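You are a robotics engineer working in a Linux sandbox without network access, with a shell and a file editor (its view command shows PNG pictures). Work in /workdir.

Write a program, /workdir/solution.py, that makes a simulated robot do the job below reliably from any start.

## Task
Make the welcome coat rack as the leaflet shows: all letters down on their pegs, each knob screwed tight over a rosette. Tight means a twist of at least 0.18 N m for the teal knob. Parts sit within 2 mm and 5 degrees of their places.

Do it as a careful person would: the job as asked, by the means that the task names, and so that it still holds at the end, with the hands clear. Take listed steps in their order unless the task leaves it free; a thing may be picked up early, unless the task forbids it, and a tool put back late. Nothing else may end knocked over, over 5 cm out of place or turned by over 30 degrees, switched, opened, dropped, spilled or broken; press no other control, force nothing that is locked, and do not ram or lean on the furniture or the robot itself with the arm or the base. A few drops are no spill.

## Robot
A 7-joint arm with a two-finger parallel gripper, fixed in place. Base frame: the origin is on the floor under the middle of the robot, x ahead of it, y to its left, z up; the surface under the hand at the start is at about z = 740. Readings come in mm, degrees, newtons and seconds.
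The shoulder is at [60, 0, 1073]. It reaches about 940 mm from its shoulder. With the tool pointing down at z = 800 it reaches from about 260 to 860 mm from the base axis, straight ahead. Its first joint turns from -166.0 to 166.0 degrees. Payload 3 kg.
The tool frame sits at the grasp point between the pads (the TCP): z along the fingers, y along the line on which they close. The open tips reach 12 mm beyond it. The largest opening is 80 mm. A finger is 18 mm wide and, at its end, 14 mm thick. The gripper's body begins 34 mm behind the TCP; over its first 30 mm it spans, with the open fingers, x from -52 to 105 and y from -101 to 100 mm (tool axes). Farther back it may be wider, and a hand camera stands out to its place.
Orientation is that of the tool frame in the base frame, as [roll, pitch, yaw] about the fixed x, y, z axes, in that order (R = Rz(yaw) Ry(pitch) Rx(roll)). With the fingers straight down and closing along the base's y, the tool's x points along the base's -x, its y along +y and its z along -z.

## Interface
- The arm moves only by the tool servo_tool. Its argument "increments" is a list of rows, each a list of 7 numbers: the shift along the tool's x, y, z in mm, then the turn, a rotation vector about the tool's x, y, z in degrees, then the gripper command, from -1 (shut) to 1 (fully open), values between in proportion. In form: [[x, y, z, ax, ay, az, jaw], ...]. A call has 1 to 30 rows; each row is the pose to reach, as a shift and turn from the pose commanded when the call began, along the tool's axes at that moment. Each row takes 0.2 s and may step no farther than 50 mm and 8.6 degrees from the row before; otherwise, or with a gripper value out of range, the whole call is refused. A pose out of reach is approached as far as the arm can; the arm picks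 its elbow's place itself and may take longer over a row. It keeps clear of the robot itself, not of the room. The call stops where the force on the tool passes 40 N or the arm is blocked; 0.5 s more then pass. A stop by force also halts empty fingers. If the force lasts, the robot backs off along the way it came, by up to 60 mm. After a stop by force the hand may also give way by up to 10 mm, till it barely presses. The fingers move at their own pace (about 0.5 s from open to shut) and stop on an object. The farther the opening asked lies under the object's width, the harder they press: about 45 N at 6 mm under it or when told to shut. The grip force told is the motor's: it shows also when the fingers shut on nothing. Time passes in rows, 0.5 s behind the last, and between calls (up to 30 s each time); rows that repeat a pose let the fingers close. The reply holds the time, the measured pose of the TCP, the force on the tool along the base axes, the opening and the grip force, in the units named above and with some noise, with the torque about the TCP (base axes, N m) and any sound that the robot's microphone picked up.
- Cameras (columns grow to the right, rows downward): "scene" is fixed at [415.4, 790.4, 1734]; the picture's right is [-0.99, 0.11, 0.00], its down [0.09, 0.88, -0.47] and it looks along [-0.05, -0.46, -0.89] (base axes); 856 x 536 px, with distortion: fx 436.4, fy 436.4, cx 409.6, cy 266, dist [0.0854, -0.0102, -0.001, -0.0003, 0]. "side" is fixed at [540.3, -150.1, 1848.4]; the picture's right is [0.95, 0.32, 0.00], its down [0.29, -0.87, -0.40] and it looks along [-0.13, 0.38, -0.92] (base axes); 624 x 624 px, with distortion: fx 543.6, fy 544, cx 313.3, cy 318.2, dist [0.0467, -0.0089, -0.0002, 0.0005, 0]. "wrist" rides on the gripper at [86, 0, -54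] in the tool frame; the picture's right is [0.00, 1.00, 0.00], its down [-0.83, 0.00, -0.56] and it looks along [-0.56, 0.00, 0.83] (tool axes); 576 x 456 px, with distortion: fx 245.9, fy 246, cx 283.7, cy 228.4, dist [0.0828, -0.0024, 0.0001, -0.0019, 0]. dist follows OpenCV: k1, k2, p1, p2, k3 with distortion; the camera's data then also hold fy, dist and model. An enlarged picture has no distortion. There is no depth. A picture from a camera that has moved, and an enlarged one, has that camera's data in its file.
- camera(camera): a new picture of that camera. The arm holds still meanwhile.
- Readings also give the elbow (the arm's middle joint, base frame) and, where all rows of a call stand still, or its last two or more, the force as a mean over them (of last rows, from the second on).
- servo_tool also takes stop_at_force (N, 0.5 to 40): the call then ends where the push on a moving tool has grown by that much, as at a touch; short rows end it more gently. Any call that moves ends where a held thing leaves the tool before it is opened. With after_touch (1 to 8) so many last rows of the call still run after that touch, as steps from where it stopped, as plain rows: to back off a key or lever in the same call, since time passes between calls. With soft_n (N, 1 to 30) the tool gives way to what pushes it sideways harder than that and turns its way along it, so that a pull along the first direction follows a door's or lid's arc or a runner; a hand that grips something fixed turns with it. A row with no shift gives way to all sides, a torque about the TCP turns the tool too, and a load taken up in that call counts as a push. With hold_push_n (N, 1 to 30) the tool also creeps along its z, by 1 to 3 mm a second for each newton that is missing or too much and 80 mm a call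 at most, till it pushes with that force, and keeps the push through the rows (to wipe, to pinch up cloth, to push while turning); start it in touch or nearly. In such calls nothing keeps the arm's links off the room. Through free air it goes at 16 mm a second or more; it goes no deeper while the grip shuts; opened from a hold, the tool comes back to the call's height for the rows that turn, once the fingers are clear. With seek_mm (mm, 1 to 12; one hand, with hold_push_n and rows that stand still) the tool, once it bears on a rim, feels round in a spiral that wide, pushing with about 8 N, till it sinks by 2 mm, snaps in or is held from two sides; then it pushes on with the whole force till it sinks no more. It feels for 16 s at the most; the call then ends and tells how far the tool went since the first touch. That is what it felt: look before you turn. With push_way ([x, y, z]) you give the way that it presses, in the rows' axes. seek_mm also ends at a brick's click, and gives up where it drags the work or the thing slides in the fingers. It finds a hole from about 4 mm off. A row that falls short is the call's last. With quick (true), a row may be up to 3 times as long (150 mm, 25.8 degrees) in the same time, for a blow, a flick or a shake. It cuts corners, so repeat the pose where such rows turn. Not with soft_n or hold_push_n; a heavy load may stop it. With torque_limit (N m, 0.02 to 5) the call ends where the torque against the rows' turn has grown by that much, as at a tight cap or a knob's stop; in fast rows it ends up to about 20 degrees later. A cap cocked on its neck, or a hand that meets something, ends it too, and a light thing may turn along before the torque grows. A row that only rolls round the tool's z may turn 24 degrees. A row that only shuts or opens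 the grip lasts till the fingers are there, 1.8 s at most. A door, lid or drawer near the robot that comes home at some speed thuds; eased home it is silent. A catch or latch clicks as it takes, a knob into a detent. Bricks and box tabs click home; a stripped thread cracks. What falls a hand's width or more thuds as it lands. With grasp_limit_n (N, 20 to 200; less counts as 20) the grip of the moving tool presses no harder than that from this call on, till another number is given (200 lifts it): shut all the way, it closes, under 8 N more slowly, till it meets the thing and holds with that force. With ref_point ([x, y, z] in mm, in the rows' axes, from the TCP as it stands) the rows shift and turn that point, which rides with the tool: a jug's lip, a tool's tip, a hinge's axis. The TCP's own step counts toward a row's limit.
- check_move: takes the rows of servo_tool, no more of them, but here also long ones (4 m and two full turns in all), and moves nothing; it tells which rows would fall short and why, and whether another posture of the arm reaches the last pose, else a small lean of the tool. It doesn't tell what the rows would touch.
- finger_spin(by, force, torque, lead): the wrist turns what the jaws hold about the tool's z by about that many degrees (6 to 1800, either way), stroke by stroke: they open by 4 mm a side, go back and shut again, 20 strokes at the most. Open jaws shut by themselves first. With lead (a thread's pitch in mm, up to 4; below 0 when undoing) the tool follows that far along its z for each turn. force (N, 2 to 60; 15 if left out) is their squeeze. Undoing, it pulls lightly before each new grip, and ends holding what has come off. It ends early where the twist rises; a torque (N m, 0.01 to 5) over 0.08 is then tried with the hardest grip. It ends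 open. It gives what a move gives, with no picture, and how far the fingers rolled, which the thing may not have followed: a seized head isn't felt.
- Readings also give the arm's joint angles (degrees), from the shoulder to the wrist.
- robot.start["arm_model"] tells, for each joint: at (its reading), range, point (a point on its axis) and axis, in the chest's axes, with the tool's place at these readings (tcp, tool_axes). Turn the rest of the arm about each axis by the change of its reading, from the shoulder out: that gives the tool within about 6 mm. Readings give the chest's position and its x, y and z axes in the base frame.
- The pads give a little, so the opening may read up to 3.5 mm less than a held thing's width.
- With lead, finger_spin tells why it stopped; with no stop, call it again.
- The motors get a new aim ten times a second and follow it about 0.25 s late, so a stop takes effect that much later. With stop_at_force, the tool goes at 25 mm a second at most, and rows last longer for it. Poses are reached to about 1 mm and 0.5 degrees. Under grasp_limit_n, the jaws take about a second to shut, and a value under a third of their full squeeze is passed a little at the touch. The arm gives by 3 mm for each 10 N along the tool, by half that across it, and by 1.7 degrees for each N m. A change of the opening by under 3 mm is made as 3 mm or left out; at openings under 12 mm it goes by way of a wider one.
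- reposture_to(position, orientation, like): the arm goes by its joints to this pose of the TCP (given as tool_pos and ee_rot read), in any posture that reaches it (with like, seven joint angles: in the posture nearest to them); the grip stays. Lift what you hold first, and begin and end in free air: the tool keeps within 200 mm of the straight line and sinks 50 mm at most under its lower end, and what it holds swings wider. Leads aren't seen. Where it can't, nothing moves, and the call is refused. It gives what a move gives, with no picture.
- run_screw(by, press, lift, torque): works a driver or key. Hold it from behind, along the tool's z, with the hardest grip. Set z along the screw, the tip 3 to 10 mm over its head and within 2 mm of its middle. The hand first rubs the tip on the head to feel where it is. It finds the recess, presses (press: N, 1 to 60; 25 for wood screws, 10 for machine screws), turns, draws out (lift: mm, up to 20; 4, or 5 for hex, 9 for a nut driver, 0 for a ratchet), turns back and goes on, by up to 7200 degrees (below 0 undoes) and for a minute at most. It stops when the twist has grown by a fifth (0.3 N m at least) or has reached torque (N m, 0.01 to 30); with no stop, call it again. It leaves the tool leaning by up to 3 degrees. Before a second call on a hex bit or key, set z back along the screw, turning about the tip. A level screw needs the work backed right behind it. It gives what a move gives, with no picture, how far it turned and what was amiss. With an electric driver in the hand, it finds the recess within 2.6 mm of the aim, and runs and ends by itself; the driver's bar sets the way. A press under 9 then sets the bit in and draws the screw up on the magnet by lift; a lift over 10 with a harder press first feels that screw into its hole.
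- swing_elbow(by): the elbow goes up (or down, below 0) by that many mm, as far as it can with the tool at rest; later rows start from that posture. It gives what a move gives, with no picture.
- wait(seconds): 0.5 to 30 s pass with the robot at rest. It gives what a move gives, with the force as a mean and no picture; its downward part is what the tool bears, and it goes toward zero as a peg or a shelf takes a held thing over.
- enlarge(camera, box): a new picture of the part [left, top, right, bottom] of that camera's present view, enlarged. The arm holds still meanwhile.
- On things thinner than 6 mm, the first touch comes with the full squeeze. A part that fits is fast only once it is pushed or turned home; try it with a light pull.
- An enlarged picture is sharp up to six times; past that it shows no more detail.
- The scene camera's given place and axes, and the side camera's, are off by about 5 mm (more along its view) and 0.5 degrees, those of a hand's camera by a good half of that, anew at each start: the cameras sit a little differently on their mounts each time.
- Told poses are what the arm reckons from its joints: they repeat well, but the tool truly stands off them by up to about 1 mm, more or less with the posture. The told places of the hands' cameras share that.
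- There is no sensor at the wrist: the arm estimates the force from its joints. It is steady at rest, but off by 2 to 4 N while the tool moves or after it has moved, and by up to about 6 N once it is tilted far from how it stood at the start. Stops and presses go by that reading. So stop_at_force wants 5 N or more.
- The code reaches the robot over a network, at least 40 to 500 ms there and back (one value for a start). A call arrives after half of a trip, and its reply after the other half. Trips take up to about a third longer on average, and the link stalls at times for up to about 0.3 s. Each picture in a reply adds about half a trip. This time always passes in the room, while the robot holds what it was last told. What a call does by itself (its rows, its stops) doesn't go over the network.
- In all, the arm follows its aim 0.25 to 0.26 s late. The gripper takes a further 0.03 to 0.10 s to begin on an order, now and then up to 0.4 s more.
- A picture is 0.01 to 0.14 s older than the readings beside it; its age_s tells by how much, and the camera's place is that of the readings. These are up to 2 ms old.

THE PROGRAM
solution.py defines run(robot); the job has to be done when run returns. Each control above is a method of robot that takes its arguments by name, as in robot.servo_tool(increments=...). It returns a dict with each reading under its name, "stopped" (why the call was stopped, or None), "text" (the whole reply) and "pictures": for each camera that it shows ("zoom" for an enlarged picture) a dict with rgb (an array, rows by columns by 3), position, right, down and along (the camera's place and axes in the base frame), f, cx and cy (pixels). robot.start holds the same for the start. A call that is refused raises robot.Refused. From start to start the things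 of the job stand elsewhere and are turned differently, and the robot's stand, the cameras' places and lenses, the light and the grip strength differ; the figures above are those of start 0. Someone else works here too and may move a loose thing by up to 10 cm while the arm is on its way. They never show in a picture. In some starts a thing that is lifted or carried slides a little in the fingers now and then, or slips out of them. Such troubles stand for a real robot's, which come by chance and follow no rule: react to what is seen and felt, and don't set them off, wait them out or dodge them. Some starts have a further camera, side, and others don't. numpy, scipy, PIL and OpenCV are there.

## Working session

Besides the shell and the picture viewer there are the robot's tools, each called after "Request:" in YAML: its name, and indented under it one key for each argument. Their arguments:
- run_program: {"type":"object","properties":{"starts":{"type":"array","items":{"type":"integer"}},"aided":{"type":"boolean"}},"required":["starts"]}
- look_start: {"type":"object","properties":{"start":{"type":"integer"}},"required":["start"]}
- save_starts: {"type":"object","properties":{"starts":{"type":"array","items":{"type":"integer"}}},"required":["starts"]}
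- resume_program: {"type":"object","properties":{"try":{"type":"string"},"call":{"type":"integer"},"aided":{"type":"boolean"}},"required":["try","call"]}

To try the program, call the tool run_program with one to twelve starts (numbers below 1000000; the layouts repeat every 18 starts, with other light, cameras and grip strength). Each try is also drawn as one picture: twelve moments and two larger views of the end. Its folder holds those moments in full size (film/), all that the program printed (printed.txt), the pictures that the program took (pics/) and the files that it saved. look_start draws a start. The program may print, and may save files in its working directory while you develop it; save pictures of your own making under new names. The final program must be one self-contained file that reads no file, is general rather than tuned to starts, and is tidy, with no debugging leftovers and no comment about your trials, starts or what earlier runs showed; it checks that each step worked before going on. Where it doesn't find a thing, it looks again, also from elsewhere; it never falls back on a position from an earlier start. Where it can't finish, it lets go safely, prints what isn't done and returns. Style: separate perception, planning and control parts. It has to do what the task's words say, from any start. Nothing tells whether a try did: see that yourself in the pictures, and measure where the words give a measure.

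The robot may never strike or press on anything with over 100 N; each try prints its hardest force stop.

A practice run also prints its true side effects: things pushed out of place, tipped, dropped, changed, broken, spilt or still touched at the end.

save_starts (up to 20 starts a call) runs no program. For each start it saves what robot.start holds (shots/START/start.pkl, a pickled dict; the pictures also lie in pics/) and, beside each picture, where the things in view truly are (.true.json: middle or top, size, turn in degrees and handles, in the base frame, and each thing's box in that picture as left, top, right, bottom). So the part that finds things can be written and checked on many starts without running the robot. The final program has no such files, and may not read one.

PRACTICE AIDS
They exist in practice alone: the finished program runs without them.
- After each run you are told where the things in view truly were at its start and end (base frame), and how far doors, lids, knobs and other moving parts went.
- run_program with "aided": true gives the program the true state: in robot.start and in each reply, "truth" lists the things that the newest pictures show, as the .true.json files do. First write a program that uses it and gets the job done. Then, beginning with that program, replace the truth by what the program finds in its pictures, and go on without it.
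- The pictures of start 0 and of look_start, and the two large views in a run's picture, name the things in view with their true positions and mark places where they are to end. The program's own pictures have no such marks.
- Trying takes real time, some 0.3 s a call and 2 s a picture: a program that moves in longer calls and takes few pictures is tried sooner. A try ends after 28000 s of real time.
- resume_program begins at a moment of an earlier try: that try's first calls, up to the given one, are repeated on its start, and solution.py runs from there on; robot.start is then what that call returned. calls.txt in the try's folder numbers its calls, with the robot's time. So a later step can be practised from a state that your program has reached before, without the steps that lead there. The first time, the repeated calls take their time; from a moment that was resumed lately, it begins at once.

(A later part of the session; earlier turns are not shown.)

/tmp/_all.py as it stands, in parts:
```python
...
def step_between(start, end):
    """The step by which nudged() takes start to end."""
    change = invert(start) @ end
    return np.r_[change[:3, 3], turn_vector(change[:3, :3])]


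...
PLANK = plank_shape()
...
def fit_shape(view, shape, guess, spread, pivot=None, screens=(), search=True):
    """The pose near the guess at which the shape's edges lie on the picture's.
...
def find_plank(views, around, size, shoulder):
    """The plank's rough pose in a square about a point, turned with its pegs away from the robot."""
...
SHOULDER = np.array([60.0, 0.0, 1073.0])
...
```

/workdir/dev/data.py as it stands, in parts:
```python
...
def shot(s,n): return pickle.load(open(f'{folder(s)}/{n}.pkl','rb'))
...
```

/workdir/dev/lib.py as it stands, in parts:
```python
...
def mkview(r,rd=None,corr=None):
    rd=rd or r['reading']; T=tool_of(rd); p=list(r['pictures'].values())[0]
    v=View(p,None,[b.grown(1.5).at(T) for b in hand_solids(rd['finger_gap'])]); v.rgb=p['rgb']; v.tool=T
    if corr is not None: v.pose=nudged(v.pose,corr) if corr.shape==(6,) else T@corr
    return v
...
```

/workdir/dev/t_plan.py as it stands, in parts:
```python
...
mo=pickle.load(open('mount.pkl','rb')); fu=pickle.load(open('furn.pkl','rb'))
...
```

View /workdir/start0/pics/000_scene.png

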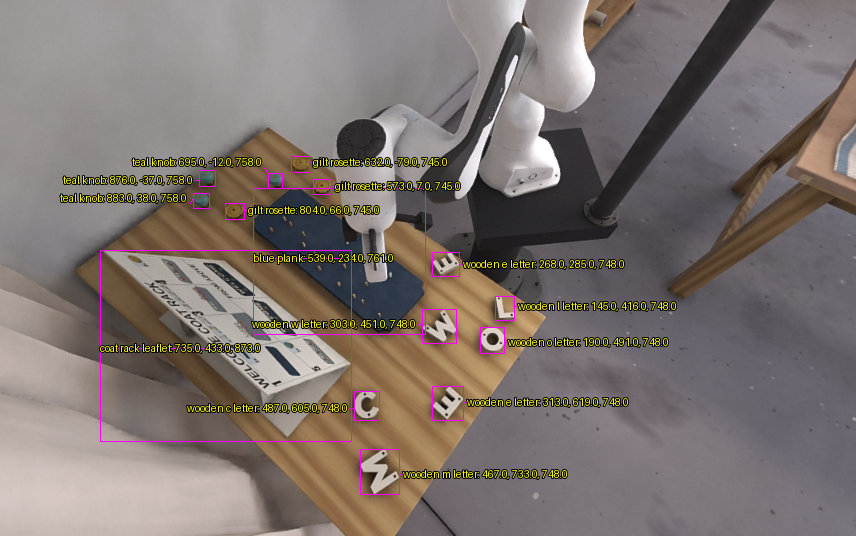

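```bash
cd /workdir && ls runs | tail -30; ls shots/1 shots/1/pics; cat dev/t_map.py dev/t_hook.py dev/data.py dev/exp/drag.py dev/t_survey.py dev/t_plank2.py; ls dev/exp
```

```text
002_start6
003_start11
004_start17
005_start11
006_start11
007_start11
008_start0
008_start1
008_start10
008_start15
008_start17
008_start5
009_start11
009_start12
009_start13
009_start14
009_start16
009_start2
009_start3
009_start4
009_start6
009_start7
009_start8
009_start9
010_start11
shots/1:
pics
start.pkl

shots/1/pics:
000_scene.json
000_scene.png
000_scene.true.json
000_side.json
000_side.png
000_side.true.json
000_wrist.json
000_wrist.png
000_wrist.true.json
from t_plan import *
def draw(b,extra=(),S=0.62):
    im=np.full((500,700,3),255,np.uint8); T=invert(b.table.frame)
    def px(P): q=apply(T,P); return np.int32(np.c_[350+q[:,0]*S,220-q[:,1]*S])
    def poly(P,c,t=1): cv2.polylines(im,[cv2.convexHull(px(P))],True,c,t,cv2.LINE_AA)
    poly(apply(b.table.frame,box_corners(*(b.table.half[:,None]*[-1,1]),(0,))),(0,0,0))
    poly(PLANK.solid.at(b.plank).corners,(255,0,0)); poly(LEAFLET.at(b.leaflet).corners,(128,128,128))
    for r in (740,800): cv2.polylines(im,[px(at_height(arc(r,r,count=200,centre=SHOULDER[:2]),740))],True,(0,200,200))
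    for p in b.loose:
        if p.kind in LETTER_OUTLINES: cv2.fillPoly(im,[px(apply(p.pose,at_height(o,0))) for o in LETTER_OUTLINES[p.kind]],(0,0,200))
        else: poly(p.solid.corners,(0,150,200) if p.kind=='rosette' else (120,120,0),2)
    for P in extra: poly(P,(0,160,0))
    return im
if __name__=='__main__':
  ims=[]
  for s,k in ((1,'E'),(2,'L'),(7,'O'),(9,'C'),(13,'rosette'),(15,'C'),(16,'E'),(16,'knob'),(17,'rosette')):
    b=bench_of(s); p=max((p for p in b.loose if p.kind==k),key=lambda p:np.linalg.norm(p.pose[:2,3]-SHOULDER[:2]))
    im=draw(b,[apply(p.pose,at_height(arc(50,50),0))]); cv2.putText(im,f'{s} {k}',(5,20),0,.7,(0,0,0)); ims.append(im)
    ob=b.obstacles(but=p); rows=[]
    for g in ALL_GRIPS[k]:
        T=p.pose@g.pose; st=to_stance(T); rows.append((min(spare_reach(T),spare_roll(T),clearance(ob,hand_cluster(g.opening),T)),spare_reach(T),spare_roll(T),ob.clearance(hand_cluster(g.opening),T),ob.clearance(WRIST,wrist_frame(T)),st[3],-st[5]))
    print(s,k,'R%.0f'%np.linalg.norm(p.pose[:2,3]-SHOULDER[:2]),'edge %.0f'%b.table.margin(p.pose[:3,3]),[tuple(int(x) for x in r[1:]) for r in sorted(rows,reverse=True)[:4]])
  mont(ims,3,660,470,'/tmp/m.png')
from t_map import *
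ims=[]
for s,k in ((1,'E'),(16,'E')):
    b=bench_of(s); p=max((p for p in b.loose if p.kind==k),key=lambda p:np.linalg.norm(p.pose[:2,3]-SHOULDER[:2]))
    b.loose=[p]; ob=b.obstacles(but=p); body=Cluster([SHAPES[k].solid]); out=heading(p.pose[:3,3]-SHOULDER); allr=[]
    for bearing in (0,25,-25,50,-50,-75):
        pull=-turn([0,0,out+bearing])[:,0]; rows=[]
        for g in make_hooks(k,pull@p.pose[:3,:3]):
            T=p.pose@g.pose; st=to_stance(T); r=(spare_reach(T),spare_roll(T),ob.clearance(hand_cluster(80.),T),ob.clearance(WRIST,wrist_frame(T)),clearance(ob,hand_cluster(80.),shifted(T,42*UP)),clearance(ob,hand_cluster(80.),shifted(T,20*pull)))
            rows.append((min(r[:5]),*r,st[3],-st[5])); allr.append((min(r[:5]),T))
        print(s,bearing,[int(ob.clearance(body,shifted(p.pose,d*pull))) for d in (0,20,40)],[tuple(int(x) for x in r[1:]) for r in sorted(rows,reverse=True)[:2]])
    T=max(allr,key=lambda x:x[0])[1]
    ims.append(draw(b,[x.at(T).corners for x in hand_solids(80)+HAND_FITTINGS]+[apply(wrist_frame(T),WRIST.corners)]))
mont(ims,2,900,640,'/tmp/m.png')
import sys,glob,pickle,json,numpy as np
sys.path.insert(0,'/workdir')
from truth import truth
LEAF={0:(735,433,-44),1:(578,585,-42),2:(622,520,-57),3:(632,477,-49),4:(631,631,-47),5:(615,488,-45),6:(601,662,-47),7:(663,573,-51),8:(588,666,-48),9:(663,599,-46),10:(847,-58,-93),11:(763,183,-96),12:(833,-77,-90),13:(598,565,-43),14:(795,401,-45),15:(584,559,-46),16:(605,552,-47),17:(723,536,-44)}
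def folder(s): return glob.glob(f'/workdir/runs/00[89]_start{s}')[0]
def shot(s,n): return pickle.load(open(f'{folder(s)}/{n}.pkl','rb'))
def kind(n): return n.split()[1].upper() if 'letter' in n else n.split()[-1]
def things(s): return [(kind(t['name']),t['centre'],t['yaw']) for t in truth(s) if 'leaflet' not in t['name']]
def tr(robot,name,near):
    t=[x for x in robot.truth if name in x['name']]
    t=min(t,key=lambda x:np.hypot(*(np.array(x['centre'][:2])-near))) if t else None
    return t and (t['centre'],t['yaw'])
def tilted(contact,roll,pitch,lean):
    az=heading(np.array(contact)-SHOULDER)
    P=hand_pose([0,0,0],az+roll,pitch)@make_pose([0,0,0],turn([lean,0,0]))
    c=apply(P,box_corners((-9,9),(-14,14),(12.5,))); low=c[c[:,2]<c[:,2].min()+0.5].mean(0)
    return shifted(P,np.array(contact)-low)
def run(robot):
    a=Arm(robot); a.move(shifted(a.pose,(1045-a.pose[2,3])*UP))
    # reach limit in free air, over the letters
    az=52
    a.opening=0
    for pitch in (0,25,45):
        d=turn([0,0,az])[:,0]
        for w in (695,703,708,712,716):
            r=600
            while True:
                H=hand_pose(SHOULDER*[1,1,0]+r*d+[0,0,820],az+350,pitch)
                if WRIST_REACH-spare_reach(H)>w: break
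                r+=0.5
            try: a.move(H)
            except Setback as e: log('SB',e)
            log('reach',pitch,w,r,step_between(H,a.pose))
    for name,near,roll,pitch,lean,depth in (('letter O',(463,565),350,30,0,3),('letter C',(595,524),290,20,25,3),('letter W',(499,466),180,0,0,3),('rosette',(472,-226),180,-15,0,3),('letter L',(378,584),180,-20,0,1.5)):
        top=756 if 'letter' in name else 750
        rad=unit(np.r_[np.array(near)-SHOULDER[:2],0])
        c=np.r_[near,top]-rad*(20 if name[-1] in 'OCe' else 0)
        if name[-1]=='L': c=apply(level_pose(378,584,756,95),[-12,-10,0])
        H=tilted(c,roll,pitch,lean)
        try:
            a.move(shifted(a.pose,(860-a.pose[2,3])*UP)); a.move(shifted(H,100*UP)); a.move(shifted(H,30*UP)); a.look(); log(name,'before',tr(robot,name,near))
            a.move(shifted(H,4*UP)); a.lower(shifted(H,-depth*UP),1,15)
            way=-rad*30
            for k in (1,2):
                a.follow(glide(a.stance,stance_from(a.stance,shifted(H,k*way-depth*UP)),4))
            a.look(); a.rise(40); a.look(); log(name,'after',tr(robot,name,near))
        except Setback as e: log('SB',e)
from lib import *
cal=pickle.load(open('calib.pkl','rb')); out={}
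for s in (map(int,sys.argv[1:]) if len(sys.argv)>1 else range(18)):
    c,pl=cal[s]; t0=time.time()
    vs=[mkview(shot(s,f's{i}'),corr=c) for i in range(6)]
    tb=find_table(vs,pl); lf=find_leaflet(vs,pl); t1=time.time()-t0
    L=level_pose(*LEAF[s][:2],740,LEAF[s][2])@level_pose(0,-96.5,0)
    print(s,'table',step_between(pl,tb.frame)[[0,1,5]],tb.half*2,'leaf',step_between(L,lf)[[0,1,5]] if lf is not None else None, step_between(pl,L)[[0,1,5]],'%.1f'%t1)
    out[s]=(tb.frame,tb.half,lf)
    good=[];bad=[];miss=[]
    for k in SHAPES:
        fs=likely_places(vs,k,tb.frame,tb.half*2,tb,[LEAFLET.at(lf).grown(8)])
        tr=[t for t in things(s) if t[0]==k]; hit=set()
        for sc,p in fs:
            d=[np.linalg.norm(p[:2,3]-t[1][:2]) for t in tr]; j=int(np.argmin(d))
            if d[j]<7: good.append(f'{k[0]}{sc:.2f}'); hit.add(j)
            else: bad.append(f'{k[0]}{sc:.2f}')
        miss+=[k]*(len(tr)-len(hit))
    print('   ',*good,'| bad',*bad,'| miss',*miss,'%.1f'%(time.time()-t0))
if len(out)==18: pickle.dump(out,open('furn.pkl','wb'))
from lib import *
import lib
# residual of plank body edges by side and by viewing angle, with pose from pegs only
cal=pickle.load(open('calib.pkl','rb'))
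PEGS=Shape(PLANK.pieces[1:],PLANK.corners); BODY=Shape(PLANK.pieces[:1],PLANK.corners)
rows=[];prow=[]
for s in range(18):
    c,pl=cal[s]
    for i in range(4):
        v=mkview(shot(s,f'c{i}'),corr=c)
        f=fit_shape(v,PEGS,pl,np.array([1,1,.5,.05,.05,.2]),search=False)
        for sh,out in ((BODY,rows),(PEGS,prow)):
            eye=apply(invert(f.pose),v.eye); P,al,sl=sh.edges(eye); W=apply(f.pose,P); k=v.shows(W); P=P[k]
            px,n,sc,m=expected_edges(v,sh,f.pose,f.pose,())
            off=nearest_edges(v,px,n,1.5+2.5*sc)
            if sh is BODY:
                o=al[k][:,[1,0]]*[1,-1]; mo=(m[:,:2]*o).sum(1); sight=eye-P
                lean=np.degrees(np.arctan2(-(sight[:,:2]*o).sum(1),sight[:,2]))
                out+=list(np.c_[o,lean,off*np.sign(mo)/np.linalg.norm(m[:,:3],axis=1)])
            else:
                cen=np.array([c_ for _,c_ in PINS]); j=np.linalg.norm(P[:,None,:2]-cen,axis=2).argmin(1)
                ax=np.c_[cen[j],np.clip(P[:,2],2,12)]; sg=np.sign(((px-v.project(apply(f.pose,ax)))*n).sum(1))
                out+=list(np.c_[j,P[:,2],off*sg/np.linalg.norm(m[:,:3],axis=1),np.full(len(j),s)])
R=np.array(rows); R=R[np.isfinite(R[:,3])]
for name,o in (('+x',(1,0)),('-x',(-1,0)),('+y',(0,1)),('-y',(0,-1))):
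    k=R[:,:2]@o>0.999
    print(name,[(a,round(float(np.median(R[k&(R[:,2]>=a)&(R[:,2]<a+15),3])),2)) for a in range(-60,75,15) if (k&(R[:,2]>=a)&(R[:,2]<a+15)).sum()>20])
k=np.abs(R[:,:2]).max(1)<0.999; print('notch',np.median(R[k,3]))
Q=np.array(prow); Q=Q[np.isfinite(Q[:,2])]
for nm,k in (('peg',Q[:,0]<14),('stud',Q[:,0]>=14)):
    print(nm,[(a,round(float(np.median(Q[k&(Q[:,1]>=a)&(Q[:,1]<b),2])),2)) for a,b in ((-1,.1),(.1,7),(7,13.5),(13.5,15),(15,18.5),(18.5,22)) if (k&(Q[:,1]>=a)&(Q[:,1]<b)).sum()>20])
ctl.py
drag.py
knob.py
knob2.py
survey.py
```

```bash
cd /workdir && cat dev/exp/survey.py; cat dev/exp/knob2.py; ls runs/007_start11 | head -30; grep -i -A3 spin runs/007_start11/*.txt | cut -c1-420 | head -60
```

```text
def wrist_reach(pose):
    z=pose[:3,2]; f=pose[:3,3]-207*z; out=f-SHOULDER; u=unit(out-(out@z)*z)
    return np.linalg.norm(f-88*u-SHOULDER)
def run(robot):
    a = Arm(robot)
    t=[x for x in robot.start['truth'] if x['name']=='blue plank'][0]
    PL=level_pose(*t['centre'][:2],0,t['yaw'])
    if PL[:3,1]@(PL[:3,3]-SHOULDER)<0: PL=PL@level_pose(0,0,0,180)
    pickle.dump(robot.start,open('start.pkl','wb'))
    a.move(shifted(a.pose,(1045-a.pose[2,3])*UP))
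    k=0
    for x,y in ((-300,-120),(-300,70),(-20,50),(240,50),(240,-120),(-20,-130)):
        p=apply(PL,[x,y,1045])
        while True:
            az=heading(p-SHOULDER); H=hand_pose(p,az+180)
            if wrist_reach(H)<690: break
            p=p-10*turn([0,0,az])[:,0]
        a.move(H); a.snap(f's{k}'); k+=1
    py=heading(PL[:3,0])
    for k,(x,y,z,yaw,pitch) in enumerate(((0,-20,940,-90,10),(0,-45,850,-90,28),(-110,-20,860,0,0),(110,-20,860,180,0))):
        a.move(hand_pose(apply(PL,[x,y,z]),py+yaw,pitch)); a.snap(f'c{k}')
    f=open('log.txt','w'); import sys,contextlib
    with contextlib.redirect_stdout(f):
        a.show('before'); a.note(robot.swing_elbow(by=200)); a.show('swing'); print(a.last['elbow'])
        for r,rel in ((400,180),(330,180),(330,90),(330,270),(330,340),(380,340),(450,340),(450,180)):
            az=heading(PL[:3,3]-SHOULDER)
            H=hand_pose(SHOULDER*[1,1,0]+turn([0,0,az])@[r,0,800],az+rel); a.move(shifted(H,20*UP)); a.move(H); a.show(f'near {r} {rel}'); print(a.last['elbow'])
    f.close()
def run(robot):
    a = Arm(robot)
    a.opening=54
    # centre on the knob, grip, and twist in small steps
    a.jaws(0); a.follow([a.pose]*4); a.show('grip')
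    for sgn,n in ((1,8),(-1,14),(1,14)):
        for i in range(n):
            a.note(robot.servo_tool(increments=[[0,0,0,0,0,sgn*1.0,-1]]*3)); l=a.last
            print(sgn,i,l['ee_rot'][2],l['moment'][2],l['joint angles'][6],l['stopped'], l.get('sound'))
            if abs(l['moment'][2])>0.45: break
    a.jaws(54)
    for t in (0.25,0.25,0.35,0.5,0.7,1.0,1.5):
        a.note(robot.finger_spin(by=180,lead=1.0,torque=t)); a.show(f'torque {t}')
        r=a.snap(f't{t}')
        print([ (x['name'],x['centre'],x['yaw']) for x in r['truth'] if x['name'] in ('blue plank','teal knob')])
calls.txt
film
film.png
pics
printed.txt
solution.py
t0.25.pkl
t0.35.pkl
t0.5.pkl
t0.7.pkl
t1.0.pkl
t1.5.pkl
runs/007_start11/calls.txt:54 108.6 s finger_spin
runs/007_start11/calls.txt-55 108.8 s enlarge
runs/007_start11/calls.txt:56 161.0 s finger_spin
runs/007_start11/calls.txt-57 161.2 s enlarge
runs/007_start11/calls.txt:58 214.1 s finger_spin
runs/007_start11/calls.txt-59 214.3 s enlarge
runs/007_start11/calls.txt:60 236.2 s finger_spin
runs/007_start11/calls.txt-61 237.8 s servo_tool
runs/007_start11/calls.txt-62 239.3 s servo_tool
runs/007_start11/calls.txt-63 240.6 s servo_tool
--
runs/007_start11/calls.txt:87 285.6 s finger_spin
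runs/007_start11/calls.txt-88 285.8 s camera
runs/007_start11/calls.txt:89 299.7 s finger_spin
runs/007_start11/calls.txt-90 299.9 s camera
runs/007_start11/calls.txt:91 338.5 s finger_spin
runs/007_start11/calls.txt-92 338.7 s camera
runs/007_start11/calls.txt:93 359.5 s finger_spin
runs/007_start11/calls.txt-94 359.8 s camera
runs/007_start11/calls.txt:95 380.0 s finger_spin
runs/007_start11/calls.txt-96 380.2 s camera
runs/007_start11/calls.txt:97 398.8 s finger_spin
runs/007_start11/calls.txt-98 399.0 s camera
runs/007_start11/calls.txt:99 417.5 s finger_spin
runs/007_start11/calls.txt-100 417.7 s camera
```

```bash
cd /workdir && cat dev/exp/knob.py; cut -c1-330 runs/006_start11/printed.txt | head -70; cut -c1-400 runs/007_start11/printed.txt | tail -24
```

```text
def run(robot):
    a = Arm(robot)
    PL = level_pose(536,85,0,-89)@level_pose(0.27,-41.0,0,-0.166)@level_pose(0,41,0)
    py = heading(PL[:3,0])
    def H(p,z,yaw): return hand_pose([p[0],p[1],z],yaw)
    h = apply(PL,[145,-41,0])[:2] + [0,0.9]
    g = np.array([472,-226]) + turn([0,0,80])[:2,:2]@[-1,1]
    a.opening=62; a.move(H(g,830,185)); a.move(H(g,785,185)); a.fix(H(g,785,185)); a.snap('R_pre'); a.snap('R_prez',[150,110,426,330])
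    a.move(H(g,753.5,185),20); a.jaws(0); a.show('R grip'); a.snap('R_grip',[130,200,446,450])
    a.move(H(g,820,185)); a.move(H(h,820,py-90)); a.move(H(h,802,py-90)); a.fix(H(h,802,py-90)); a.show('hover'); a.snap('R_hov'); a.snap('R_hovz',[180,260,396,430])
    for z in (797,795,793,790,785,780,777,776,775,774,773):
        a.move(H(h,z,py-90),1); a.show(f'  z{z}')
        if a.force[2]>10: break
    a.jaws(60); a.show('open'); a.move(shifted(a.pose,40*UP)); a.snap('R_done'); a.snap('R_donez',[180,160,396,330])
    g = np.array([559-.3,-250-.7])
    a.move(H(h,840,py-90)); a.move(H(g,840,180)); a.move(H(g,800,180)); a.fix(H(g,800,180)); a.snap('K_pre'); a.snap('K_prez',[150,110,426,330])
    a.move(H(g,768,180),20); a.jaws(0); a.show('K grip'); a.snap('K_grip',[130,200,446,450])
    a.move(H(g,835,180)); a.move(H(h,835,py-45)); a.move(H(h,817,py-45)); a.fix(H(h,817,py-45)); a.show('hover'); a.snap('K_hov'); a.snap('K_hovz',[180,230,396,400])
    for z in (813,811,810,809,808,807,806,805,804,803,802,801):
        a.move(H(h,z,py-45),1); a.show(f'  z{z}')
        if a.force[2]>7: break
    a.snap('K_on',[180,230,396,400])
    for i in range(8):
        a.note(robot.finger_spin(by=720,lead=1.0,torque=0.25)); a.show(f'spin{i}'); a.snap(f'K_spin{i}',[180,230,396,400])
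        if a.last['stopped']: break
    a.opening=60; a.move(shifted(a.pose,40*UP)); a.snap('K_done'); a.snap('K_donez',[180,110,396,280])
R grip [471.0, -227.0, 753.7] [-179.8, 0.1, -175.0] F [-0.4, 0.8, 0.2] M [-0.11, -0.08, 0.12] 45.2 37.3 j [2.6, 30.9, -24.5, 137.7, 42.6, 18.1, -64.9] []
hover [496.6, -60.5, 801.7] [180.0, -0.2, -179.3] F [0.0, 0.8, -0.6] M [-0.18, -0.03, -0.02] 45.2 37.1 j [31.2, 20.0, -33.1, 146.0, 32.7, 20.1, -32.2] []
  z797 [497.5, -60.0, 797.4] [-179.9, -0.2, -179.3] F [0.1, -0.1, 1.4] M [-0.03, -0.1, 0.17] 45.2 37.1 j [30.3, 20.9, -32.0, 145.7, 33.8, 19.7, -32.9] []
  z795 [497.2, -59.8, 796.0] [179.8, 0.3, -178.8] F [-2.0, 0.8, 3.1] M [-0.12, -0.26, -0.01] 45.2 36.7 j [29.3, 20.9, -30.9, 145.7, 34.9, 19.1, -34.4] []
  z793 [496.7, -60.1, 791.5] [-179.9, -0.2, -179.3] F [0.2, 0.8, 0.6] M [-0.15, -0.01, 0.05] 45.2 37.0 j [29.3, 21.8, -30.7, 145.4, 35.0, 19.2, -33.8] []
  z790 [497.1, -60.2, 790.5] [179.8, 0.2, -179.3] F [0.2, -0.1, -0.7] M [0.02, -0.12, 0.14] 45.2 36.8 j [28.4, 21.9, -29.8, 145.3, 36.1, 18.7, -34.9] []
  z785 [497.4, -59.9, 784.8] [-179.8, 0.1, -179.0] F [-1.3, 1.3, 0.7] M [-0.05, -0.05, 0.12] 45.2 37.1 j [27.9, 22.9, -28.9, 145.0, 36.7, 18.0, -35.4] []
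  z780 [497.4, -60.2, 780.6] [-179.8, 0.1, -179.0] F [-1.1, 0.5, -0.8] M [-0.08, -0.23, 0.2] 45.2 37.1 j [27.0, 23.7, -27.9, 144.7, 37.6, 17.6, -36.1] []
  z777 [496.9, -60.0, 776.9] [179.8, -0.2, -179.4] F [0.1, -0.4, -0.6] M [-0.11, -0.15, 0.06] 45.2 36.7 j [26.1, 24.2, -27.0, 144.3, 38.5, 17.8, -36.6] []
  z776 [497.1, -60.2, 775.8] [-179.9, -0.1, -179.1] F [0.2, 0.8, -0.6] M [-0.21, 0.02, 0.05] 45.2 36.3 j [26.1, 24.4, -26.8, 144.4, 38.6, 17.3, -36.8] []
  z775 [497.2, -60.2, 775.7] [-179.9, 0.1, -179.1] F [-0.3, 1.1, 2.3] M [-0.27, -0.02, 0.03] 45.2 37.3 j [26.0, 24.4, -26.7, 144.4, 38.7, 17.1, -36.9] []
  z774 [497.3, -60.2, 775.7] [-179.8, 0.1, -179.2] F [-1.3, 1.1, 5.3] M [-0.34, -0.09, 0.02] 45.2 37.6 j [26.1, 24.5, -26.7, 144.4, 38.7, 17.0, -36.8] []
  z773 [497.5, -60.2, 775.5] [180.0, 0.1, -179.3] F [-1.6, -1.2, 12.4] M [-0.33, -0.09, -0.06] 45.4 37.1 j [25.8, 24.5, -26.5, 144.2, 38.9, 17.2, -37.0] []
open [497.5, -60.0, 775.6] [180.0, 0.1, -179.3] F [0.3, -0.2, -0.6] M [0.03, 0.05, 0.06] 60.5 0.1 j [25.8, 24.4, -26.5, 144.3, 38.8, 17.2, -36.9] []
   STOP stopped in row 2: the force on the tool passed its limit at 40 N (the readings are from after the stop); the commanded pose is now the measured one
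   STOP stopped in row 3: the force on the tool passed its limit at 40 N (the readings are from after the stop); the commanded pose is now the measured one
K grip [558.0, -250.2, 778.1] [-179.5, 0.2, 179.8] F [-0.1, 1.4, 2.2] M [-0.1, 0.04, 0.01] 34.5 37.1 j [6.0, 36.6, -29.9, 122.4, 36.2, 29.4, -51.1] []
hover [497.0, -60.0, 816.6] [179.7, 0.2, -134.6] F [0.5, -1.5, -0.5] M [-0.01, -0.21, 0.06] 34.3 36.9 j [22.2, 15.2, -26.4, 147.5, 20.7, 20.1, -68.3] []
  z813 [497.3, -60.2, 816.2] [179.6, -0.2, -134.0] F [-2.9, -1.8, 10.7] M [-0.04, -0.04, 0.12] 34.5 37.3 j [22.3, 15.4, -26.5, 147.2, 20.1, 20.6, -68.4] []
spin0 [497.5, -60.0, 814.1] [-179.5, -0.3, 45.9] F [-1.0, 0.4, 0.2] M [-0.02, -0.23, -0.01] 53.7 0.1 j [33.7, 18.1, -36.3, 146.4, 31.2, 21.9, 103.5] ['fingers rolled: 720.0', 'strokes: 5']
spin1 [496.9, -59.6, 811.9] [179.8, -0.1, 45.6] F [-0.6, -0.1, 0.0] M [0.1, -0.11, 0.01] 53.6 0.0 j [30.8, 17.8, -33.4, 146.9, 28.9, 20.3, 105.8] ['fingers rolled: 720.0', 'strokes: 5']
spin2 [496.4, -59.7, 809.0] [179.5, -0.1, 44.9] F [-1.0, 0.7, -0.4] M [-0.06, -0.18, 0.05] 52.9 0.0 j [32.3, 18.6, -34.4, 146.8, 30.9, 19.9, 105.1] ['fingers rolled: 720.0', 'strokes: 5']
spin3 [496.3, -59.9, 808.8] [-179.9, -0.4, -153.7] F [-0.7, 1.3, -0.8] M [-0.13, -0.07, 0.03] 53.6 0.0 j [-2.6, 14.7, -4.5, 147.9, 2.7, 17.8, -35.9] ['fingers rolled: 11.0', 'strokes: 2', 'stopped: the twist at the wrist rose to the torque asked for']
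1 0 -147.7 0.07 -41.5 None None
1 1 -148.7 0.29 -40.5 None None
1 2 -149.6 0.2 -39.7 None None
1 3 -150.4 0.33 -39.0 None None
1 4 -151.2 0.22 -38.2 None None
1 5 -152.1 0.44 -37.4 None None
1 6 -153.2 0.35 -36.4 None None
1 7 -154.3 0.19 -35.5 None None
1 8 -154.9 0.2 -34.8 None None
1 9 -155.9 0.48 -34.0 None None
torque 0.25 [497.3, -60.0, 809.1] [-180.0, -0.2, -179.8] F [-0.4, 0.2, 0.0] M [0.03, -0.12, -0.02] 53.6 0.1 j [1.9, 14.9, -8.4, 147.7, 7.0, 17.8, -13.1] ['fingers rolled: 21.0', 'strokes: 2', 'stopped: the twist at the wrist rose to the torque asked for']
[('blue plank', [535.0, 86.0, 761.0], -89.0), ('teal knob', [496.0, -60.0, 790.0], 151.0), ('teal knob', [749.0, -240.0, 758.0], -52.0), ('teal knob', [780.0, -107.0, 758.0], 55.0)]
torque 0.25 [496.8, -60.3, 809.3] [180.0, 0.0, 156.4] F [-0.3, -0.2, -0.5] M [0.06, -0.07, 0.02] 53.6 0.0 j [6.5, 15.1, -12.4, 147.8, 10.6, 17.8, 8.0] ['fingers rolled: 21.0', 'strokes: 2', 'stopped: the twist at the wrist rose to the torque asked for']
[('blue plank', [534.0, 86.0, 761.0], -89.0), ('teal knob', [496.0, -60.0, 790.0], 151.0), ('teal knob', [749.0, -240.0, 758.0], -52.0), ('teal knob', [780.0, -107.0, 758.0], 55.0)]
torque 0.35 [495.7, -59.4, 809.6] [180.0, 0.0, 178.7] F [-0.1, -0.3, 0.0] M [0.16, 0.03, 0.02] 52.5 0.1 j [6.7, 14.8, -12.4, 148.1, 10.5, 17.6, -14.1] ['fingers rolled: 154.0', 'strokes: 5', 'stopped: the twist at the wrist rose to the torque asked for']
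[('blue plank', [534.0, 86.0, 761.0], -89.0), ('teal knob', [496.0, -59.0, 790.0], 150.0), ('teal knob', [749.0, -240.0, 758.0], -52.0), ('teal knob', [780.0, -107.0, 758.0], 55.0)]
torque 0.5 [494.5, -59.3, 809.5] [-179.8, 0.0, 178.6] F [-0.3, 0.5, -0.4] M [-0.15, -0.09, -0.12] 53.6 0.1 j [4.6, 14.6, -10.6, 148.4, 8.4, 17.4, -12.3] ['fingers rolled: 180.0', 'strokes: 3']
[('blue plank', [534.0, 86.0, 761.0], -89.0), ('teal knob', [496.0, -59.0, 790.0], 150.0), ('teal knob', [749.0, -240.0, 758.0], -52.0), ('teal knob', [780.0, -107.0, 758.0], 55.0)]
torque 0.7 [495.9, -58.7, 809.6] [-179.8, 0.2, 178.6] F [-1.0, -0.3, 0.4] M [-0.04, -0.16, -0.06] 53.6 0.1 j [3.2, 14.6, -9.4, 148.3, 7.3, 17.2, -11.4] ['fingers rolled: 180.0', 'strokes: 3']
[('blue plank', [534.0, 86.0, 761.0], -90.0), ('teal knob', [495.0, -59.0, 790.0], 149.0), ('teal knob', [749.0, -240.0, 758.0], -52.0), ('teal knob', [780.0, -107.0, 758.0], 55.0)]
torque 1.0 [494.2, -58.8, 809.5] [-179.6, -0.1, 178.7] F [-0.2, 0.2, 1.2] M [-0.03, -0.11, -0.03] 53.6 0.0 j [3.0, 14.5, -9.3, 148.5, 6.3, 17.3, -10.7] ['fingers rolled: 180.0', 'strokes: 3']
[('blue plank', [534.0, 86.0, 761.0], -90.0), ('teal knob', [495.0, -59.0, 790.0], 149.0), ('teal knob', [749.0, -240.0, 758.0], -52.0), ('teal knob', [780.0, -107.0, 758.0], 55.0)]
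torque 1.5 [493.7, -58.7, 809.0] [-179.7, -0.3, 178.7] F [-0.5, -0.3, 0.2] M [0.1, -0.13, 0.06] 53.6 0.0 j [3.9, 14.6, -10.0, 148.4, 7.2, 17.6, -11.3] ['fingers rolled: 180.0', 'strokes: 3']
[('blue plank', [534.0, 87.0, 761.0], -90.0), ('teal knob', [495.0, -59.0, 790.0], 149.0), ('teal knob', [749.0, -240.0, 758.0], -52.0), ('teal knob', [780.0, -107.0, 758.0], 55.0)]
```

```bash
cd /workdir && cat > /tmp/t1.py <<'EOF'
import sys; sys.path.insert(0,'/workdir/dev')
import os; os.chdir('/workdir/dev')
from t_plan import *
for s in range(18):
    m,pl=mo[s]; out=[]
    for n in ('s5','s2'):
      for corr in (None,m):
        v=mkview(shot(s,n),corr=corr); t0=time.time()
        r=find_plank([v],pl[:3,3]+[40,-50,0],900,SHOULDER)
        if r is None: out.append('none'); continue
        f=fit_shape(v,PLANK,r,np.array([4,4,2,.3,.3,1]))
        out.append(f'{step_between(pl,r)[[0,1,5]].round(0)} {f.support:.2f}/{f.edge_count} {step_between(pl,f.pose)[[0,1,2,5]].round(1)}')
    print(s,*out,sep=' | ')
EOF
python3 /tmp/t1.py
```

```text
0 | [-1. -4.  0.] 0.95/483 [-3.2  3.1 -2.  -0.1] | [-1. -4.  0.] 0.95/483 [-0.2  0.1  0.  -0. ] | [-7.  1.  0.] 0.96/386 [-3.8  2.8 -2.1 -0. ] | [-1.  1.  0.] 0.96/386 [-0.4  0.3 -0.1 -0.1]
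1 | [ 10. -10.   0.] 0.93/483 [ 7.9 -2.8  2.1 -0.3] | [ 2. -7.  0.] 0.93/483 [-0.2  0.5  0.3 -0.1] | [ 7. -1.  0.] 0.95/367 [ 7.2 -3.1  1.6 -0.2] | [-1.  1.  0.] 0.95/367 [ 0.1  0.6 -0.3  0. ]
2 | [ 4. -4.  0.] 0.96/484 [ 1.6  1.2 -0.6 -0.4] | [ 2. -7.  0.] 0.96/484 [-0.1  0.4 -0.1  0.1] | [-1.  1.  0.] 0.97/369 [ 1.1  1.2 -0.3 -0.3] | [-1.  1.  0.] 0.97/369 [ 0.2  0.4 -0.2  0.1]
3 | [  1. -13.   1.] 0.96/483 [ 0.3 -3.1 -4.8  0.4] | [-1. -4. -1.] 0.95/483 [ 0.1  0.5 -0.2 -0. ] | [ 4. -4.  1.] 0.96/347 [ 1.5 -3.1 -4.3  0.5] | [-1.  1. -1.] 0.96/348 [ 0.   0.4 -0.7 -0. ]
4 | [-1. -4. -1.] 0.96/483 [ 0.3  1.6  0.2 -0.3] | [ 1. -7.  1.] 0.96/483 [-0.3 -0.1  0.1 -0. ] | [-1.  1. -1.] 0.96/349 [-0.6  1.8 -0.1 -0.2] | [-1.  1.  1.] 0.96/349 [-0.4 -0.1 -0.2  0. ]
5 | [ 4. -4.  0.] 0.96/484 [ 4.3  1.6  0.7 -0.2] | [ 1. -7.  0.] 0.96/484 [0.5 0.  0.  0.1] | [4. 1. 0.] 0.96/349 [ 3.8  1.5  0.9 -0.2] | [ 1. -1.  0.] 0.96/349 [-0.2 -0.  -0.3 -0. ]
6 | [  3. -12.  -0.] 0.97/480 [ 1.4 -5.  -4.2 -0.1] | [-1. -4. -0.] 0.97/480 [-0.3  0.9  0.1  0.1] | [-1. -4. -0.] 0.97/348 [ 0.6 -5.  -3.4 -0.1] | [-2.  1. -0.] 0.97/348 [-0.1  0.5 -0.2 -0. ]
7 | [ 6. -8. -1.] 0.94/483 [ 2.3 -0.4 -2.9 -0.2] | [ 1. -7. -1.] 0.94/484 [-0.3  0.1  0.1 -0.1] | [ 4.  1. -1.] 0.94/378 [ 2.  -0.5 -2.1 -0.1] | [-1.  2. -1.] 0.94/378 [ 0.3  0.1 -0.  -0. ]
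8 | [-4. -7.  1.] 0.97/483 [-1.1  0.6 -2.3  0.2] | [-1. -4. -1.] 0.97/483 [-0.5  0.3 -0.1  0.1] | [-1.  1.  1.] 0.94/359 [-0.6  0.4 -1.8  0.3] | [-1.  1. -1.] 0.94/359 [-0.3  0.3 -0.2  0.1]
9 | [ 1. -1. -0.] 0.95/483 [-0.9  1.6  3.8  0.1] | [-1. -4. -0.] 0.95/483 [-1.1  0.7  0.3  0.1] | [-1.  1. -0.] 0.96/360 [-0.9  1.7  3.1  0.1] | [ 1. -1. -0.] 0.96/360 [ 0.1  0.2 -0.2  0. ]
10 | [ 2. -4. -0.] 0.96/483 [ 1.8  2.4  0.6 -0.1] | [ 2. -4. -0.] 0.96/483 [ 0.8  1.1  0.7 -0.1] | [ 2.  4. -0.] 0.96/379 [ 1.8  2.3 -0.3 -0.1] | [ 2. -0. -0.] 0.96/379 [ 0.7  0.5 -0.3 -0.2]
11 | [ 2. -8. -1.] 0.95/482 [ 0.7 -2.8 -0.   0.1] | [ 2. -4.  1.] 0.95/482 [-0.1  0.3  0.1  0.1] | [-2. -4. -1.] 0.95/350 [ 0.6 -2.7  0.4  0.2] | [-2.  0. -1.] 0.95/350 [ 0. -0.  0.  0.]
12 | [ 2. -8.  0.] 0.96/484 [ 0.3 -2.2 -2.2  0.1] | [ 2. -4.  0.] 0.96/484 [ 0.4  0.6  0.4 -0. ] | [-2. -4.  0.] 0.96/344 [ 0.4 -2.3 -1.9  0.2] | [ 2. -0.  0.] 0.96/344 [ 0.8  0.2 -0.1  0.1]
13 | [-1. -4.  1.] 0.96/483 [-0.6  1.2  0.3  0.1] | [-1. -4.  1.] 0.96/483 [ 0.2  0.4  0.3 -0. ] | [-1.  1.  1.] 0.95/346 [-1.   1.2  0.4  0.1] | [-1.  1.  1.] 0.95/346 [-0.4  0.1 -0.4  0. ]
14 | [ 1. -7. -1.] 0.96/483 [-1.5 -3.   1.2 -0.3] | [-1. -4.  1.] 0.96/483 [ 0.3  0.4 -0.2 -0. ] | [ 1. -1. -1.] 0.96/374 [-1.7 -3.1  2.9 -0.3] | [-1.  1. -1.] 0.95/374 [ 0.7  0.2 -0.   0. ]
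15 | [-2. -4. -0.] 0.88/483 [-2.1  1.1  0.9  0.2] | [-2. -4. -0.] 0.88/483 [-0.3  0.7  0.4 -0.1] | [-1.  1. -0.] 0.96/347 [-1.6  1.   0.3  0.3] | [-1.  1. -0.] 0.96/347 [-0.7  0.5 -0.5 -0.1]
16 | [ 6. -8.  0.] 0.96/484 [ 3.7 -1.2 -0.7 -0. ] | [ 1. -7.  0.] 0.96/485 [ 0.1  0.  -0.  -0. ] | [ 7. -2.  0.] 0.94/379 [ 3.4 -1.   0.  -0. ] | [ 1. -2.  0.] 0.94/379 [-0.   0.3 -0.4 -0. ]
17 | [ 1. -7.  1.] 0.95/483 [ 0.8 -2.5 -0.   0.2] | [-1. -4. -1.] 0.95/483 [-0.1  0.4  0.3 -0. ] | [ 1. -1.  1.] 0.94/346 [ 1.4 -2.4 -0.7  0.3] | [-1.  1. -1.] 0.94/346 [-0.7  0.2 -0.3 -0. ]
```

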